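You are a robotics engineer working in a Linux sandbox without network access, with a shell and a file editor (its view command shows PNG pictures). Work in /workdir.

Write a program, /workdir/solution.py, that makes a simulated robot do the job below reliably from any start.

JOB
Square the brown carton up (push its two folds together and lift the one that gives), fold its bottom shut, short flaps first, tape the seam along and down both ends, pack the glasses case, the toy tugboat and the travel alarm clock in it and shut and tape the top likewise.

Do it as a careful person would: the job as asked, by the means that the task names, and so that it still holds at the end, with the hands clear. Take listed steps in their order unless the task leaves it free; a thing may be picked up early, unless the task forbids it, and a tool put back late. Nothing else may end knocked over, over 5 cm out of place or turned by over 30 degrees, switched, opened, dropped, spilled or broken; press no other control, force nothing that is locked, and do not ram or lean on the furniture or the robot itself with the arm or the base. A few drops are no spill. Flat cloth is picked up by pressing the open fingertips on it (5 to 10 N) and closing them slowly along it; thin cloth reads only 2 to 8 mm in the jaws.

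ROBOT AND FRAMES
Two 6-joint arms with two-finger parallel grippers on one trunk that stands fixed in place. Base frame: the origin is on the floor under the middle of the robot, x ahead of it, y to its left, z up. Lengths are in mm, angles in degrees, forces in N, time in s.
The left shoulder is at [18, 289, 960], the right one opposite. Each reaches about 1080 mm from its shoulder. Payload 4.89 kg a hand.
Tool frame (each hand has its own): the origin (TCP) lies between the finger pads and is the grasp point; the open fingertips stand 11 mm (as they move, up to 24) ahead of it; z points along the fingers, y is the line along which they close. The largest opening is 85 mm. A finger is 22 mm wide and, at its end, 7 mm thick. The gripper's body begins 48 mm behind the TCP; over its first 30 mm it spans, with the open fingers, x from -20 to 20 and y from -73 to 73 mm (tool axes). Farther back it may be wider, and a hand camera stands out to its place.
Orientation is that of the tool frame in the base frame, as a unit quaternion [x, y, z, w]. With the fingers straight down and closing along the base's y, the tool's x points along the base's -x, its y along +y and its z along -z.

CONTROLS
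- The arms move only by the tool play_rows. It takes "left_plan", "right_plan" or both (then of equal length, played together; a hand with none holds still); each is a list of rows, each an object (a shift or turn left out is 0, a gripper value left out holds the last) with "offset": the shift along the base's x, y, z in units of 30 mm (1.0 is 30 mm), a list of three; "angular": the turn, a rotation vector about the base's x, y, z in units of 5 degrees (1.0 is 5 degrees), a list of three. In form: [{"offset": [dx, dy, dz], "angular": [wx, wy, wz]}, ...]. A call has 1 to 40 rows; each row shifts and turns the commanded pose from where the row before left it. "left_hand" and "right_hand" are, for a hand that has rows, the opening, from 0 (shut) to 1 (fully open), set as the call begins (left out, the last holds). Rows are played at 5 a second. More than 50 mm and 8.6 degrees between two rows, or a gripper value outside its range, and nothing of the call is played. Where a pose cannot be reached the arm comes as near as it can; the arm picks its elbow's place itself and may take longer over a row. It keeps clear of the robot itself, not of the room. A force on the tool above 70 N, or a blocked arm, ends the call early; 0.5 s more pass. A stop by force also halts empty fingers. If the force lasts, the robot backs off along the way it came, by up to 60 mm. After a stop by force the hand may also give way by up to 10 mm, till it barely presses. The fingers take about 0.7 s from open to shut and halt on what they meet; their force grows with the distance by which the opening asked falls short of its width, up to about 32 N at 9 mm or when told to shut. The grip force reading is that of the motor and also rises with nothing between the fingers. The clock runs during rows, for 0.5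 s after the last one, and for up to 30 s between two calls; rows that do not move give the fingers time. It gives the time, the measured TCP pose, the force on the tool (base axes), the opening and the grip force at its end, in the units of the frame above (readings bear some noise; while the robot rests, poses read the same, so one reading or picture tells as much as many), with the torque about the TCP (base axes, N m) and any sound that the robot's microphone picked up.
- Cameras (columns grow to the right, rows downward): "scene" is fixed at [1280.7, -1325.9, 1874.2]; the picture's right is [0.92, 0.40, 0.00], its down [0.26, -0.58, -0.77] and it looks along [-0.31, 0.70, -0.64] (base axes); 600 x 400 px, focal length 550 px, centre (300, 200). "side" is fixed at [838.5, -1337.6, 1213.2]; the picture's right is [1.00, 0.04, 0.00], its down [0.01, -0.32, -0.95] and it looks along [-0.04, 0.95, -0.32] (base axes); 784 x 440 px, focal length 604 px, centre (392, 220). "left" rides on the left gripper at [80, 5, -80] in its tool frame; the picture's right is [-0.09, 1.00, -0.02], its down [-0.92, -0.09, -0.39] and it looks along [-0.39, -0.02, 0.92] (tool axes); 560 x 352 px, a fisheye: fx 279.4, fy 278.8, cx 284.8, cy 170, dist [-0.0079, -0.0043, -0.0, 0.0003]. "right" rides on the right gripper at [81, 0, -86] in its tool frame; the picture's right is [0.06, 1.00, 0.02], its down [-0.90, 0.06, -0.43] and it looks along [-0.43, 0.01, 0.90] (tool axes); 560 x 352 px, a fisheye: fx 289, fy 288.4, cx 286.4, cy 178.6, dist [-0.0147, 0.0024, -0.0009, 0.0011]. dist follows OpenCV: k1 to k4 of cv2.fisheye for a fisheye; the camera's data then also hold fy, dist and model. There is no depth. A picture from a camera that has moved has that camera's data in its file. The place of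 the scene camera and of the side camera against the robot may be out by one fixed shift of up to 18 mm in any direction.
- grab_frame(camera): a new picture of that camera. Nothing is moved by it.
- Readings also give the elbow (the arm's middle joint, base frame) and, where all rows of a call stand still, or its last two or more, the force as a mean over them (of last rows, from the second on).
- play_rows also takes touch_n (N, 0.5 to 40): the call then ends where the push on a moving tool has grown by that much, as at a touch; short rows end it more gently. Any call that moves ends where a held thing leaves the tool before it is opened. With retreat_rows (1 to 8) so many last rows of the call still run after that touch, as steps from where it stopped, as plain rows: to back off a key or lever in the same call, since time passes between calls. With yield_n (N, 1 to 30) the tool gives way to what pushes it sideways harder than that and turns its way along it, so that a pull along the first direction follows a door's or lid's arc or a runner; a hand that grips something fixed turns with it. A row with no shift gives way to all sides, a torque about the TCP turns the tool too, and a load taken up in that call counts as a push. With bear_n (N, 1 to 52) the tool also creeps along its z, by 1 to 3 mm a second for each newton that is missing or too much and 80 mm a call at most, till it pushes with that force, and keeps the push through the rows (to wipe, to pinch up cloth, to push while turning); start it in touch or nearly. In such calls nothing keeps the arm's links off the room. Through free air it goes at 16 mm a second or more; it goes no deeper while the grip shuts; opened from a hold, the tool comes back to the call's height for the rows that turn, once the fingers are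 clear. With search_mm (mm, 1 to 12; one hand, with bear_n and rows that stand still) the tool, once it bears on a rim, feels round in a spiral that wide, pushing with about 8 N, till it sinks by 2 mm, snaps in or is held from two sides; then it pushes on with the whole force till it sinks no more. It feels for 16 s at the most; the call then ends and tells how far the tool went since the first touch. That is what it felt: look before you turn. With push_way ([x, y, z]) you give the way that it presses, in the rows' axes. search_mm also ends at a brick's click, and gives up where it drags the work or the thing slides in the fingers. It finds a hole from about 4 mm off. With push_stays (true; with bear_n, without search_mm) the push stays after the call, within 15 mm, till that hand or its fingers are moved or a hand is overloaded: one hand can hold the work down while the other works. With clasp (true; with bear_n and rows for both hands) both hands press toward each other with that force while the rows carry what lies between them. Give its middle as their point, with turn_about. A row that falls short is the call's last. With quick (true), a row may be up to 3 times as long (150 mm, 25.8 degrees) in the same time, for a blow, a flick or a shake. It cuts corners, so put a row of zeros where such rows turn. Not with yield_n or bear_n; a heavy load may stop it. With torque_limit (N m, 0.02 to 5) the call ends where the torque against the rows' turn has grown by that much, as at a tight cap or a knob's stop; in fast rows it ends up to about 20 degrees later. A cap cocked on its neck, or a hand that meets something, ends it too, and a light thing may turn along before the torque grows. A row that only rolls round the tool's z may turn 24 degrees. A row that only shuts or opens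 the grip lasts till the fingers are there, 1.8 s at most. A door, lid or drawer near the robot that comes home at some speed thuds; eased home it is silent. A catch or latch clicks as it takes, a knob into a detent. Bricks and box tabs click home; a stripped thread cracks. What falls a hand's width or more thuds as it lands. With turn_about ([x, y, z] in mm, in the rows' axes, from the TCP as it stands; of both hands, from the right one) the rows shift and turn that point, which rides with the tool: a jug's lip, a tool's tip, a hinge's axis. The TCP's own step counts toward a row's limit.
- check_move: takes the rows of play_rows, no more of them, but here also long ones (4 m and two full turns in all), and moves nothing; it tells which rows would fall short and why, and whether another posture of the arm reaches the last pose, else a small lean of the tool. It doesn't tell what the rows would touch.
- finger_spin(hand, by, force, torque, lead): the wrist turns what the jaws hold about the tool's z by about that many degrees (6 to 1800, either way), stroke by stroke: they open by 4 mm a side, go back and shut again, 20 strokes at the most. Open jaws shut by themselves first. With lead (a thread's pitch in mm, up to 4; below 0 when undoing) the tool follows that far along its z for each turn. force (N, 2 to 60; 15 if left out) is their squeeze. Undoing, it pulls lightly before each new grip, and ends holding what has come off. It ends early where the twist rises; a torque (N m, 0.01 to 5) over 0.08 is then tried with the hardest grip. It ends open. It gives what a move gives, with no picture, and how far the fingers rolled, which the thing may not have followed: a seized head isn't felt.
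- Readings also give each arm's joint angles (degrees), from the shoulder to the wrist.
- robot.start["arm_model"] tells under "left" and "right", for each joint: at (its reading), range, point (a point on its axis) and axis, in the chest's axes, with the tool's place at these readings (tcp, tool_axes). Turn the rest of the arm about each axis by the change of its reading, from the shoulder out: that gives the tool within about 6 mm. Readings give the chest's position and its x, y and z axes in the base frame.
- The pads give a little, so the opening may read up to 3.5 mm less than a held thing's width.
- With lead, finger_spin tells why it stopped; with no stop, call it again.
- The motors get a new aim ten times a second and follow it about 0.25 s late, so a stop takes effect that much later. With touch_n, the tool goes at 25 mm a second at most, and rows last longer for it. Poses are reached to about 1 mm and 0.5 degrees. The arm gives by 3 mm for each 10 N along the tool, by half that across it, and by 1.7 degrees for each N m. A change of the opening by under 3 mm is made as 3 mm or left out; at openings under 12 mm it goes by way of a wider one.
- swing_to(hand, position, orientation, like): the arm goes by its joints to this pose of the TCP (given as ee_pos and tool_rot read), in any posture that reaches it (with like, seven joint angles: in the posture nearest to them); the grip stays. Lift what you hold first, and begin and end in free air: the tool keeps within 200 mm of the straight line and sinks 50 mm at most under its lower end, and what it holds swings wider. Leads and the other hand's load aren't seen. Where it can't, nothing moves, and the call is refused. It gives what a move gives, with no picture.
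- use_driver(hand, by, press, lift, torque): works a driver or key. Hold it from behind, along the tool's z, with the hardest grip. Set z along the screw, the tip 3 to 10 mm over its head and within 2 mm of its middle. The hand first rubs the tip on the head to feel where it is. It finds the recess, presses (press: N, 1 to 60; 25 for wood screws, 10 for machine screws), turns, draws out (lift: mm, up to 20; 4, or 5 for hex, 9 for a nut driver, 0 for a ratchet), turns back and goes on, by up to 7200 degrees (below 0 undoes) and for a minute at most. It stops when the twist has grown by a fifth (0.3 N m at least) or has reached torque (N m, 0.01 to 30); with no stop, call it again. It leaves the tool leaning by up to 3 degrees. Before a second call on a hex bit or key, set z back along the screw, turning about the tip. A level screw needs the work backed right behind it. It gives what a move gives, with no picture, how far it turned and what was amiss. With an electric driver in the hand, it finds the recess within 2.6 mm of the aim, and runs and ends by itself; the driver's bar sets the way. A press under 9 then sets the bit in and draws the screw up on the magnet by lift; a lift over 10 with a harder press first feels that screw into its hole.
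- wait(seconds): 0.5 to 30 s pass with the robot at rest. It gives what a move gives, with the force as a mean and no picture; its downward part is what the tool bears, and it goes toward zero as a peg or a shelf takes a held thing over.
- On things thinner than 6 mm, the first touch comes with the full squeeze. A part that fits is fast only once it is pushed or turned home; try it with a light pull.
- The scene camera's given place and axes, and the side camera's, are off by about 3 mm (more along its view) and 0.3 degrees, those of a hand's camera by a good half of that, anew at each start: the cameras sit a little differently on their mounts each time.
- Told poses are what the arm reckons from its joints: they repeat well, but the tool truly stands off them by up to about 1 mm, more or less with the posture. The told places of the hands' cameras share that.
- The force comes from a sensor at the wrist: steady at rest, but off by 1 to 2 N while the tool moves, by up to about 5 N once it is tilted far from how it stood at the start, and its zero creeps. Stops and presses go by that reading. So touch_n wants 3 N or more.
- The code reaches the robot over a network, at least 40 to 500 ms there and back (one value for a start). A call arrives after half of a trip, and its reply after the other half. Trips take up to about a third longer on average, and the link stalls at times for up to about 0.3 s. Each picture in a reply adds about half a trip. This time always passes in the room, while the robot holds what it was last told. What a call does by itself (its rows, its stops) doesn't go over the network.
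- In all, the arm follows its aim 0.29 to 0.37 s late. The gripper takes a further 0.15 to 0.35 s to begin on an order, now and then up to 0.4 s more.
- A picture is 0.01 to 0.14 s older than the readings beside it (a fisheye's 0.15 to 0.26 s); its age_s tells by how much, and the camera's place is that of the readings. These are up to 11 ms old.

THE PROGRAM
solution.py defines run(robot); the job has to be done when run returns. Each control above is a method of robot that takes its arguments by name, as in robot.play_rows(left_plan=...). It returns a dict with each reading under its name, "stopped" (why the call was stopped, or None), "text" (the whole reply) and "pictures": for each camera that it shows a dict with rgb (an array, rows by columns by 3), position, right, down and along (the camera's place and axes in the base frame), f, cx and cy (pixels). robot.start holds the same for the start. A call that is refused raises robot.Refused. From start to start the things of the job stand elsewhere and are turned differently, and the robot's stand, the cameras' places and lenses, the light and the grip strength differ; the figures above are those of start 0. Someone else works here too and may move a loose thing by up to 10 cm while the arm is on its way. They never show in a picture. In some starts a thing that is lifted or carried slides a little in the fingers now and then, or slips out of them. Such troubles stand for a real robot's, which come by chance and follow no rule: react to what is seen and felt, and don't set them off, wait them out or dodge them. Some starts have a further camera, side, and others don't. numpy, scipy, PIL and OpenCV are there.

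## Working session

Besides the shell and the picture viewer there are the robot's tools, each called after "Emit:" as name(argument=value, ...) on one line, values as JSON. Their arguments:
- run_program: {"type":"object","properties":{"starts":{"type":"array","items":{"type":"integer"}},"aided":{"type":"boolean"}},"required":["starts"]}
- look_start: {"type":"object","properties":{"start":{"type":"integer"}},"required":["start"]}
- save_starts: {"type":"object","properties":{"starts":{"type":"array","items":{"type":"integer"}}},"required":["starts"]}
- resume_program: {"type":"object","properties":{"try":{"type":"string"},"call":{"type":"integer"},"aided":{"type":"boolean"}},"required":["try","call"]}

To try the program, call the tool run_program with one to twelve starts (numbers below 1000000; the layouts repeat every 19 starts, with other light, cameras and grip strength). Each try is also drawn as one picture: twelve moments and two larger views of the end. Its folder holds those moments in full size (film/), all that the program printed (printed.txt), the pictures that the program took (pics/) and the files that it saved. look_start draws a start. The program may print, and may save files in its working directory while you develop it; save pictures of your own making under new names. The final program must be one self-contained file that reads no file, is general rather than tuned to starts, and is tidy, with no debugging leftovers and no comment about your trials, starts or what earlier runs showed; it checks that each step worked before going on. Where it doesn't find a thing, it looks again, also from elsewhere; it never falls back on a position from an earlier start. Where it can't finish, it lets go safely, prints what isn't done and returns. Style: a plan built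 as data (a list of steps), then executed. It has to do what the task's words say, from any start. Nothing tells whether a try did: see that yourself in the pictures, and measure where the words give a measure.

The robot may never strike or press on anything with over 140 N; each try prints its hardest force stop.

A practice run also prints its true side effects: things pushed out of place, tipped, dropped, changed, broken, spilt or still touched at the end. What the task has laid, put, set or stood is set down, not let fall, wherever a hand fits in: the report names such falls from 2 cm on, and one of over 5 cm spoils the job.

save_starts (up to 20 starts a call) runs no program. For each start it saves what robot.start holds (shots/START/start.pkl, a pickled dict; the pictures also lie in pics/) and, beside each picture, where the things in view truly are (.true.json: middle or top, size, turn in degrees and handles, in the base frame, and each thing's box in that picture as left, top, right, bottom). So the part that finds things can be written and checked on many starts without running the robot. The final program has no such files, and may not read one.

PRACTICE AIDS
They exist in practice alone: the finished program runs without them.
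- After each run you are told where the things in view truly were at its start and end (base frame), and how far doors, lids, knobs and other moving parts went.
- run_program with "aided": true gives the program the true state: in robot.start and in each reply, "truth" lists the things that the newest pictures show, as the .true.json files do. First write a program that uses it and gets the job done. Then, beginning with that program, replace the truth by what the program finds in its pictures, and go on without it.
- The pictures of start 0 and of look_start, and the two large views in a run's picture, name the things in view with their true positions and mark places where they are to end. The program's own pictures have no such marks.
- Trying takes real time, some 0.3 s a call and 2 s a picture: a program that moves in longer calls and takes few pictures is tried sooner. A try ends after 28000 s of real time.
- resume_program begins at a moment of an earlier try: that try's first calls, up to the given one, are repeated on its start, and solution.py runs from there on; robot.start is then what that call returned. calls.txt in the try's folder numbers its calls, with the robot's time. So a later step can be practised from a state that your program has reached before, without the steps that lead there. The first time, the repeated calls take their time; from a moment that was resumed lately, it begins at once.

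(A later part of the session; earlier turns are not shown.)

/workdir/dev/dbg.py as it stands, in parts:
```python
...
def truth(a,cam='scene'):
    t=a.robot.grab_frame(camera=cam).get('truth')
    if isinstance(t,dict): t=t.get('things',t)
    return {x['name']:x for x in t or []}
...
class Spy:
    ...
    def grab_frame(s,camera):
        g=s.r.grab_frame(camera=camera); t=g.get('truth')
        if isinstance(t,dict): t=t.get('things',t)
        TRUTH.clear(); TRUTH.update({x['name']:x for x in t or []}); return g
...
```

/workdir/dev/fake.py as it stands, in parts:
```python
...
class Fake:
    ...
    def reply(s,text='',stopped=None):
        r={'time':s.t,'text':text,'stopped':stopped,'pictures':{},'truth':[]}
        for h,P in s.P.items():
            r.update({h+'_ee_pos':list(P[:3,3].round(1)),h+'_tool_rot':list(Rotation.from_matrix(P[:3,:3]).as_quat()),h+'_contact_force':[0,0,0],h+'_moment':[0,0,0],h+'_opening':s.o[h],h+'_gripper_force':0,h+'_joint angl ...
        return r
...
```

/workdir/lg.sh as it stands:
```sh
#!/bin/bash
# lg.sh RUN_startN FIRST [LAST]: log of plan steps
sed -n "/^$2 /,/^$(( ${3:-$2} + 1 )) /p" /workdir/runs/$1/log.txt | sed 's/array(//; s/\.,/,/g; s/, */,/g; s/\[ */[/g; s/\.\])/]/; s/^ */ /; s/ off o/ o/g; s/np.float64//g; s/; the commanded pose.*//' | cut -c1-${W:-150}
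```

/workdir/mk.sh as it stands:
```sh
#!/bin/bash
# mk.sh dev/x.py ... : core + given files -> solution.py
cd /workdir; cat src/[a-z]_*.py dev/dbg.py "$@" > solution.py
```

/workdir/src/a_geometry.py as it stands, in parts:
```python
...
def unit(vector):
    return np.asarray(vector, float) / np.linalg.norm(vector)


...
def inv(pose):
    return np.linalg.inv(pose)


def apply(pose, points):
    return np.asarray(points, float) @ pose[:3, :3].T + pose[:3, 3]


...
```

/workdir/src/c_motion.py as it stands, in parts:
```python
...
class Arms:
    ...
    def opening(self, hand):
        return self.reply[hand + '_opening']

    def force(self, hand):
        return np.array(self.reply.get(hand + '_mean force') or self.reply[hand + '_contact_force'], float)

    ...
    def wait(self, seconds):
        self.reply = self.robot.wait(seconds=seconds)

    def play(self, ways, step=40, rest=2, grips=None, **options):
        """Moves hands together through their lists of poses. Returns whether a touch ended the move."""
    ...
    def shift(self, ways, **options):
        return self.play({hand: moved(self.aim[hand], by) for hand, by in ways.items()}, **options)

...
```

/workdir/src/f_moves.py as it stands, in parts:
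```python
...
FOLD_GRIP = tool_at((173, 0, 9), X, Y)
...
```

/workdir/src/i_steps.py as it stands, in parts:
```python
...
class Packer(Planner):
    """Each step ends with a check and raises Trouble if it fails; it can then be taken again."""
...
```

View /workdir/runs/076_start224/film.png

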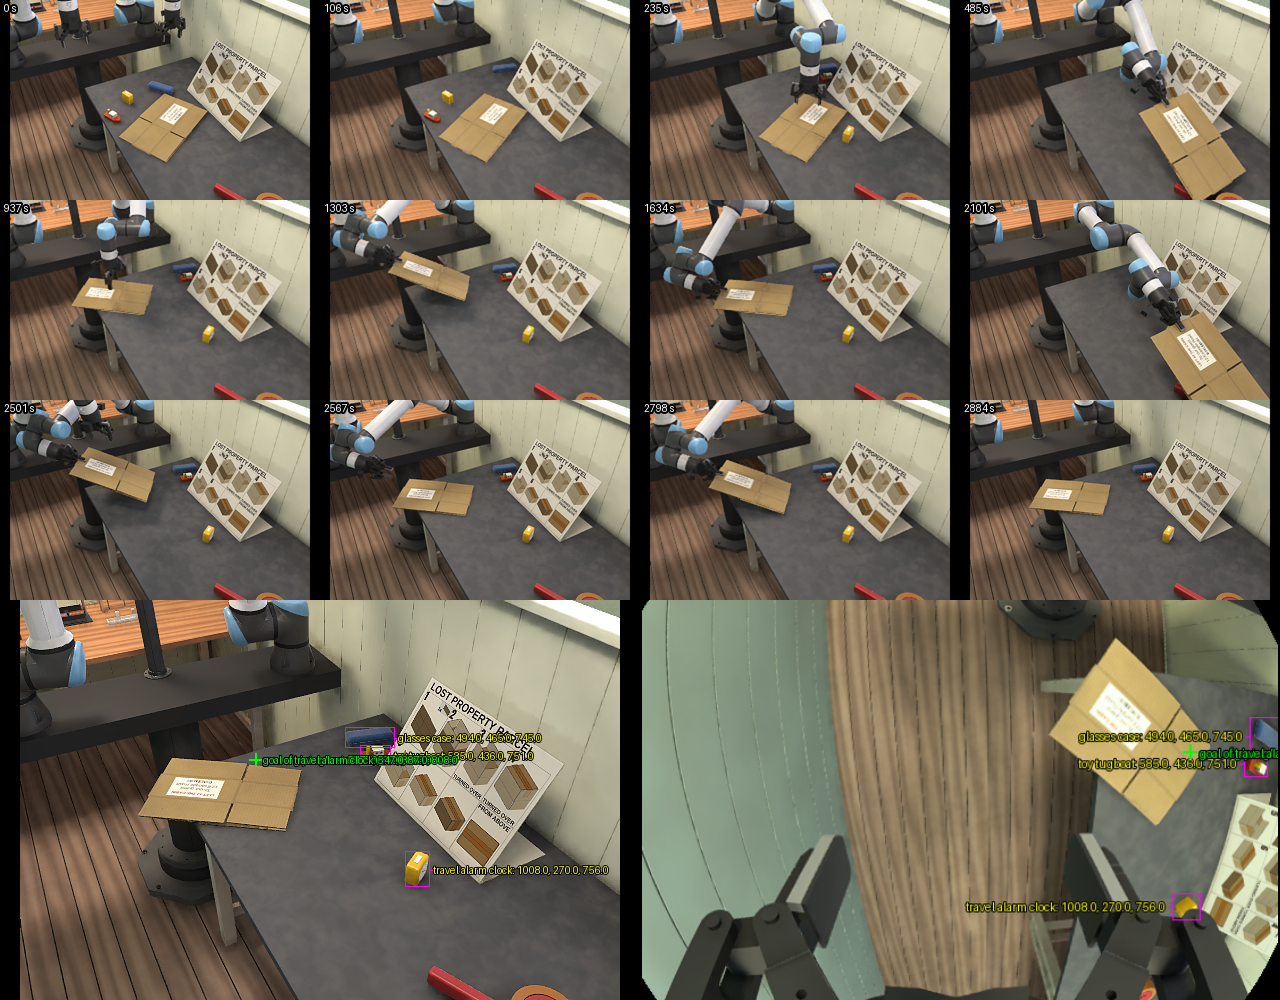

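```bash
cd /workdir; awk '$2>455 && $2<490' runs/076_start224/calls.txt; ls runs/076_start224/pics | head -8; grep -A3 "feel l F\[[^]]*\] off.* o8 " <(W=125 ./lg.sh 076_start224 4) | grep -c feel; W=125 ./lg.sh 076_start224 4 | grep "locate gun" | awk '{print $3,$4}' | uniq -c | tr '\n' ' '; python3 - <<'E'
from PIL import Image
import glob
ims=[]
for f,box in (('runs/074_start260/pics/226_right.png',(130,0,480,220)),('runs/074_start260/pics/249_right.png',(130,60,480,280))):
    ims.append(Image.open('/workdir/'+f).convert('RGB').resize((840,528),Image.LANCZOS))
im=Image.new('RGB',(1680,528)); [im.paste(a,(840*i,0)) for i,a in enumerate(ims)]; im.save('/tmp/a.png')
E
```

```text
148 456.9 s play_rows
149 465.8 s play_rows
150 467.0 s play_rows
151 468.2 s wait
152 468.4 s grab_frame
153 471.3 s play_rows
154 473.2 s play_rows
155 475.0 s play_rows
156 476.6 s play_rows
157 478.2 s play_rows
158 479.9 s play_rows
159 484.7 s play_rows
160 486.9 s play_rows
000_left.json
000_left.png
000_right.json
000_right.png
000_scene.json
000_scene.png
000_side.json
000_side.png
13
      1 (1372,223) 26       1 (1365,226) 26       1 (1366,225) 26       1 (1365,226) 26       1 (1366,225) 26       1 (1365,226) 26       1 (1366,225) 26       1 (1365,226) 26       1 (1366,225) 26       1 (1365,226) 26       1 (1366,225) 26       1 (1365,226) 26       1 (1366,226) 26       1 (1365,225) 26       3 (1365,226) 26       1 (1363,226) 26       3 (1365,226) 26       1 (1366,226) 26       1 (1365,226) 26       1 (1366,225) 26       1 (1365,226) 26       1 (1366,226) 26       3 (1363,225) 26       1 (1365,225) 26       1 (1366,226) 26       3 (1363,225) 26 
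```

View /tmp/a.png

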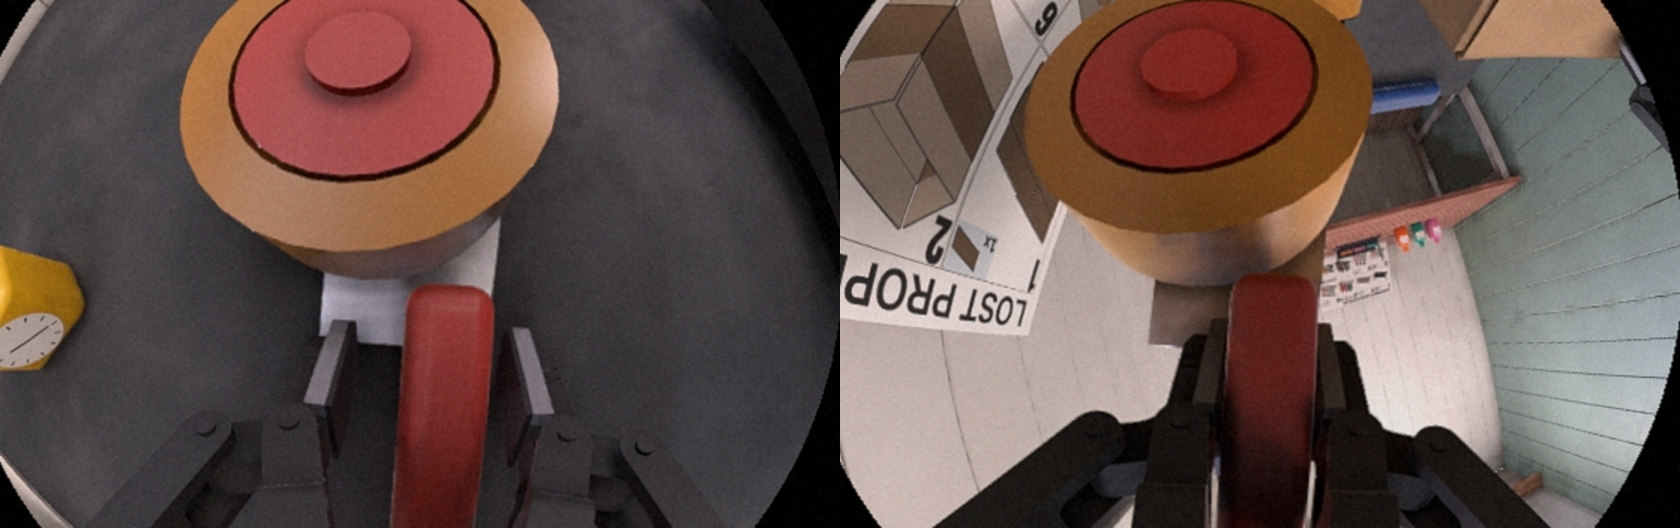

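```bash
cd /workdir && cat > dev/x224.py <<'E'
def run(robot):
    P=builtins.print; w=Packer(robot); h='left'; start=w.aim[h]
    def gun():
        t=truth(w,'side').get('red tape gun') or truth(w,'left').get('red tape gun') or truth(w,'scene').get('red tape gun')
        return (t.get('centre',t.get('middle')),t['yaw'],t.get('tilt')) if t else None
    w.shift({h:30*Z},step=6); w.wait(0.7); z=w.force(h); m0=np.array(w.reply['left_moment'])
    d=unit((-126,32,0))
    def line(tag):
        f=w.force(h)-z; P(tag,'back %.1f up %.1f M %.2f o %.1f'%(-f@d,f[2],np.linalg.norm(np.array(w.reply['left_moment'])-m0),w.opening(h)))
    P('tip',apply(start@inv(FOLD_GRIP),-185*X).round(),gun())
    w.play({h:start},step=5,rest=4); line('start')
    for k in range(5):
        w.shift({h:-5*Z},step=3,rest=4); line('down%d'%(5*k+5))
        if (w.force(h)-z)[2]>4.3: break
    robot.grab_frame(camera='left')
    for k in range(14):
        w.shift({h:5*d},step=3,rest=4); line('pull%d'%(5*k+5))
    P(gun()); robot.grab_frame(camera='left')
E
./mk.sh dev/x224.py
```

```text
(no output)
```

Emit:
resume_program(try="076_start224", call=158, aided=true)

```text
start 224: the program ran to its end; ended at 524 s after 27 calls; force stops 0; side effects: lp carton right is still touched; lp carton back is still touched; picture: runs/077_start224/film.png
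truly, at the start (base frame, mm): brown carton middle [883.0, 82.0, 731.0], turned 119.0 degrees; glasses case middle [603.0, 250.0, 745.0], turned -145.0 degrees; brown carton inside top [919.0, 102.0, 808.0], turned 119.0 degrees; toy tugboat middle [703.0, -50.0, 751.0], turned 24.0 degrees; travel alarm clock middle [614.0, 59.0, 756.0], turned -160.0 degrees; brown carton right top flap middle [721.0, 205.0, 734.0], turned to -0.0 degrees (shut 90.0, open 0.0); brown carton back top flap middle [735.0, 172.0, 740.0], turned to 0.0 degrees (shut 90.0, open 0.0); brown carton right wall middle [794.0, 244.0, 734.0], turned to 2.0 degrees (shut 90.0, open 0.0); brown carton back wall middle [811.0, 213.0, 740.0], turned to 178.0 degrees (shut 90.0, open 0.0); leaflet middle [878.0, 473.0, 862.0], turned 1.0 degrees; brown carton back bottom flap middle [886.0, 255.0, 740.0], turned to 0.0 degrees (shut 90.0, open 0.0)
truly, at the end (base frame, mm): brown carton middle [1286.0, 250.0, 822.0], turned -175.0 degrees; glasses case middle [494.0, 465.0, 745.0], turned -104.0 degrees; brown carton inside top [1306.0, 294.0, 895.0], turned -175.0 degrees; toy tugboat middle [585.0, 436.0, 751.0], turned 75.0 degrees; travel alarm clock middle [1008.0, 270.0, 756.0], turned 120.0 degrees; brown carton right wall middle [1112.0, 235.0, 884.0], turned to 2.0 degrees (shut 90.0, open 0.0); brown carton back wall middle [1147.0, 238.0, 879.0], turned to 178.0 degrees (shut 90.0, open 0.0); brown carton right top flap middle [1119.0, 153.0, 883.0], turned to -0.1 degrees (shut 90.0, open 0.0); brown carton right bottom flap middle [1105.0, 317.0, 884.0], turned to -0.0 degrees (shut 90.0, open 0.0); brown carton back top flap middle [1154.0, 152.0, 878.0], turned to 0.5 degrees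 (shut 90.0, open 0.0); brown carton back bottom flap middle [1140.0, 324.0, 879.0], turned to 0.0 degrees (shut 90.0, open 0.0); brown carton front top flap middle [1293.0, 164.0, 822.0], turned to 0.0 degrees (shut 90.0, open 0.0); brown carton front bottom flap middle [1278.0, 336.0, 823.0], turned to 0.0 degrees (shut 90.0, open 0.0); brown carton left wall middle [1321.0, 253.0, 817.0], turned to 2.0 degrees (shut 90.0, open 0.0); brown carton left top flap middle [1328.0, 171.0, 817.0], turned to 0.3 degrees (shut 90.0, open 0.0); brown carton left bottom flap middle [1314.0, 335.0, 818.0], turned to 0.0 degrees (shut 90.0, open 0.0)
truly, parts that move: brown carton right top flap turns from 90 (shut) to 0 (open) degrees: -0 at the start, -0.1 to -0 on the way, -0.1 at the end; brown carton back top flap turns from 90 (shut) to 0 (open) degrees: 0 at the start, 0 to 0.5 on the way, 0.5 at the end; brown carton right wall turns from 90 (shut) to 0 (open) degrees: 2 at the start, 2 to 2 on the way, 2 at the end; brown carton back wall turns from 90 (shut) to 0 (open) degrees: 178 at the start, 178 to 178 on the way, 178 at the end; brown carton back bottom flap turns from 90 (shut) to 0 (open) degrees: 0 at the start, 0 to 0 on the way, 0 at the end; brown carton front top flap turns from 90 (shut) to 0 (open) degrees: 0 at the start, 0 to 0 on the way, 0 at the end; brown carton left top flap turns from 90 (shut) to 0 (open) degrees: 0 at the start, 0 to 0.4 on the way, 0.3 at the end; brown carton left wall turns from 90 (shut) to 0 (open) degrees: 2 at the start, 2 to 2 on the way, 2 at the end
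tip [1437.  239.  775.] ([1364.0, 222.0, 758.0], 26.0, 0)
start back -0.2 up 2.6 M 0.27 o 8.4
down5 back -0.7 up 2.8 M 0.52 o 8.4
down10 back -0.6 up 3.8 M 0.64 o 8.4
down15 back -0.6 up 4.4 M 0.92 o 8.4
pull5 back 0.3 up 3.9 M 0.82 o 8.4
pull10 back 0.8 up 3.3 M 0.91 o 8.4
pull15 back 0.0 up 3.8 M 0.83 o 8.4
pull20 back 0.4 up 3.9 M 0.93 o 8.4
pull25 back 0.4 up 3.9 M 0.86 o 8.4
pull30 back 0.8 up 3.9 M 0.88 o 8.4
pull35 back -0.1 up 3.8 M 0.88 o 8.4
pull40 back 1.3 up 3.9 M 0.90 o 8.7
pull45 back 1.4 up 3.9 M 0.94 o 8.7
pull50 back 1.4 up 3.4 M 0.94 o 8.7
pull55 back 1.1 up 3.5 M 1.02 o 8.7
pull60 back 0.5 up 3.8 M 0.93 o 8.7
pull65 back 1.4 up 3.4 M 1.01 o 8.7
pull70 back 1.8 up 3.6 M 1.00 o 8.7
None
```

```bash
cd /workdir && ls && ls runs | tail -8 && ls runs/077_start224 && cat runs/077_start224/printed.txt | tail -30
```

```text
bak
cam.py
crop.py
data
dev
dry.py
fin.sh
gunpos.py
kine.sh
kv.sh
last.sh
lg.sh
log.txt
mk.sh
mont.py
pics
pm.sh
pr.sh
res.py
runs
shots
solution.py
src
start0
tmp
074_start268
074_start269
074_start270
074_start271
075_start260
076_start224
076_start262
077_start224
calls.txt
film
film.png
log.txt
pics
printed.txt
solution.py
tip [1437.  239.  775.] ([1364.0, 222.0, 758.0], 26.0, 0)
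start back -0.2 up 2.6 M 0.27 o 8.4
down5 back -0.7 up 2.8 M 0.52 o 8.4
down10 back -0.6 up 3.8 M 0.64 o 8.4
down15 back -0.6 up 4.4 M 0.92 o 8.4
pull5 back 0.3 up 3.9 M 0.82 o 8.4
pull10 back 0.8 up 3.3 M 0.91 o 8.4
pull15 back 0.0 up 3.8 M 0.83 o 8.4
pull20 back 0.4 up 3.9 M 0.93 o 8.4
pull25 back 0.4 up 3.9 M 0.86 o 8.4
pull30 back 0.8 up 3.9 M 0.88 o 8.4
pull35 back -0.1 up 3.8 M 0.88 o 8.4
pull40 back 1.3 up 3.9 M 0.90 o 8.7
pull45 back 1.4 up 3.9 M 0.94 o 8.7
pull50 back 1.4 up 3.4 M 0.94 o 8.7
pull55 back 1.1 up 3.5 M 1.02 o 8.7
pull60 back 0.5 up 3.8 M 0.93 o 8.7
pull65 back 1.4 up 3.4 M 1.01 o 8.7
pull70 back 1.8 up 3.6 M 1.00 o 8.7
None
```

```bash
cd /workdir && wc -l src/*.py && diff -r src bak/074/src | head -300
```

```text
   113 src/a_geometry.py
   159 src/b_arm.py
   145 src/c_motion.py
   198 src/d_vision.py
    95 src/e_things.py
   349 src/f_moves.py
   210 src/g_bench.py
   162 src/h_worker.py
   551 src/i_steps.py
  1982 total
diff -r src/b_arm.py bak/074/src/b_arm.py
6c6
< STROKE, EASY_BEND = 85.0, 135.0
---
> STROKE = 85.0
diff -r src/f_moves.py bak/074/src/f_moves.py
78,84d77
< def scooping(hand, grip):
<     """Moments in which a finger goes under a fold of the flat carton that juts over the table's edge, and raises it."""
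<     arc = [turn_about(-185 * X, Y, -angle) @ grip for angle in range(0, 19, 3)]
<     arc = [frame(pose[:3, 3], arc[-1][:3, :3]) for pose in arc]
<     return [{hand: pose} for pose in (moved(arc[0], (60, 0, 110)), moved(arc[0], 60 * X), *arc, moved(arc[-1], 75 * Z))]
< 
< 
86,93d78
<     if shape is FLAT:
<         over, beside, under, *arc, aloft = scooping(hand, grip)
<         return [move('fly', over, opening=40),
<                 move('verify', name=CARTON, hands=[hand]),
<                 move('creep', beside, under),
<                 move('glide', *arc, step=8),
<                 holding('take', shape, hand, grip),
<                 move('glide', aloft, step=8)]
103,109d87
<     if shape is FLAT:
<         aloft, raised, *way_out = reversed(scooping(hand, grip))
<         return [holding('hold', shape, hand, grip),
<                 move('fly', aloft),
<                 move('glide', raised, step=8),
<                 move('release', hand=hand, opening=40),
<                 move('glide', *way_out, step=8)]
152c130
< def dragging(name, hand, touch, force, places, stiffness=3, **options):
---
> def dragging(name, hand, touch, force, places, **options):
154d131
<     pressed = moved(touch, -1.2 * force / stiffness * Z)
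157,158c134,135
<             move('feel', {hand: moved(touch, 5 * Z)}, {hand: pressed}, force=force, stiffness=stiffness),
<             move('glide', *[{hand: place @ pressed} for place in places], step=8),
---
>             move('feel', {hand: moved(touch, 5 * Z)}, {hand: moved(touch, -force / 2.5 * Z)}, force=force, stiffness=3),
>             move('glide', *[{hand: place @ moved(touch, -force / 2.5 * Z)} for place in places], step=8),
171,175d147
< def paddling(name, hand, touch, pull):
<     """The far fold of the flat carton reaches farther still."""
<     return [holding('hold', FLAT, hand, FOLD_GRIP)] + dragging(name, hand, touch, 2.6, [pull], 0.4)
< 
< 
181,182c153,154
<     if means in RAKES:
<         return [hub - beyond * pull for beyond in ((25, 20, 15) if means is raking else (35, 28))]
---
>     if means is raking:
>         return [hub - beyond * pull for beyond in (25, 20, 15)]
338,339d309
< FOLD_GRIP = tool_at((173, 0, 9), X, Y)
< RAKES = {raking: GLASSES_CASE, paddling: FLAT}
347,348c317
<                    for roll in (78, 65) for pitch in range(28, 15, -3) for side in (-1, 1)],
<           paddling: [turn(Y, -24) @ frame(185 * X) @ FOLD_GRIP]}
---
>                    for roll in (78, 65) for pitch in range(28, 15, -3) for side in (-1, 1)]}
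diff -r src/g_bench.py bak/074/src/g_bench.py
80,81c80,81
<             costs = costs + 0.1 * np.abs(q - self.joints(hand)).max(-1) + 5 * (q[:, 4] - EASY_BEND).clip(0)
<             views += [(costs[k], hand, poses[k], q[k]) for k in np.flatnonzero(joint_room(q) > 6)]
---
>             for k in np.flatnonzero(joint_room(q) > 6):
>                 views.append((costs[k] + 0.1 * np.abs(q[k] - self.joints(hand)).max(), hand, poses[k], q[k]))
diff -r src/i_steps.py bak/074/src/i_steps.py
82,83c82
<         self.reserved['rolling'] = [box_around(self.work_spot, lying(UPENDED, UPENDED).bounds)]
<         self.reserved['working'] = [ground(self.work_spot, moves, lying(0, 0)) for moves in manoeuvres]
---
>         self.reserved['working'] = [ground(self.work_spot, moves, lying(UPENDED, UPENDED)) for moves in manoeuvres]
129d127
<         backed = [x for x in (0, -80, 80) if self.on_table(spread(np.array(way), x * X[None])).min() > 35]
131c129
<                    for lean in (0, 30) for x in backed for yaw in range(0, 360, 90)]
---
>                    for lean in (0, 30) for x in (0, -80, 80) for yaw in range(0, 360, 90)]
135,158d132
<     def slide_toward(self, goals):
<         """Slides the flat carton to the first of these places that it can be slid to."""
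<         for goal in goals:
<             try:
<                 moves = self.slide_for(self.slideway(self.places[CARTON], goal, self.boxes([CARTON])), [CARTON])
<             except Trouble:
<                 continue
<             self.perform(self.places[CARTON], moves)
<             self.note(CARTON, goal)
<             return
<         raise Trouble('there is no room to slide the carton')
< 
<     def offer_fold(self, hand):
<         """Sees to it that a fold of the flat carton juts over the table's edge, so that a hand can pinch it."""
<         need, slab = ([picking(FLAT, hand, FOLD_GRIP)], None), (moved(self.top, -100 * Z), np.append(HALF_TABLE, 100))
<         places = self.spots(((-185, 0), (-40, 40), (0, 0)), 20, range(0, 360, 5), 45)
<         places = places[self.on_table((places @ FOLD_GRIP)[:, :3, 3]) < -30]
<         strain = self.strain(places, [need], [CARTON], [slab])
<         for _ in range(5):
<             if np.isfinite(self.strain(self.locate(CARTON)[None], [need], [CARTON], [slab])):
<                 return
<             self.slide_toward(places[np.argsort(strain)[:np.isfinite(strain).sum()]])
<         raise Trouble('the carton does not slide')
< 
238,240c212,213
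<             rake = RAKES.get(means)
<             if rake and (shape is not TAPE_GUN or rake.name not in self.things or self.shapes[rake.name] is not rake):
<                 continue
---
>             if means is raking and (shape is not TAPE_GUN or CASE not in self.things or self.shapes[CASE] is not GLASSES_CASE):
>                 break
268,272c241,242
<                 holds = self.fetch(CASE, lambda _: [(hand, turn(Z, yaw) @ RAKE_GRIP) for yaw in (0, 180)])
<             self.pick(CASE, *holds[0])
<         elif means is paddling:
<             self.offer_fold(hand)
<             self.pick(CARTON, hand, FOLD_GRIP)
---
>                 _, grip = self.fetch(CASE, lambda _: [(hand, turn(Z, yaw) @ RAKE_GRIP) for yaw in (0, 180)])[0]
>             self.pick(CASE, hand, grip)
275,276c245,246
<         if self.held:
<             self.put(*self.held, self.places[self.held[0]])
---
>         if means is raking:
>             self.put(CASE, hand, grip, self.places[CASE])
379c349
<             self.locate(CARTON)
---
>             place = self.locate(CARTON)
383c353,355
<             self.slide_toward([self.flat_spot])
---
>             way = self.slideway(place, self.flat_spot, self.boxes([CARTON]))
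>             self.perform(place, self.slide_for(way, [CARTON]))
>             self.note(CARTON, self.flat_spot)
492c464
<                 if self.opening(hand) > (2 if name == CARTON else 10):
---
>                 if self.opening(hand) > 10:
```

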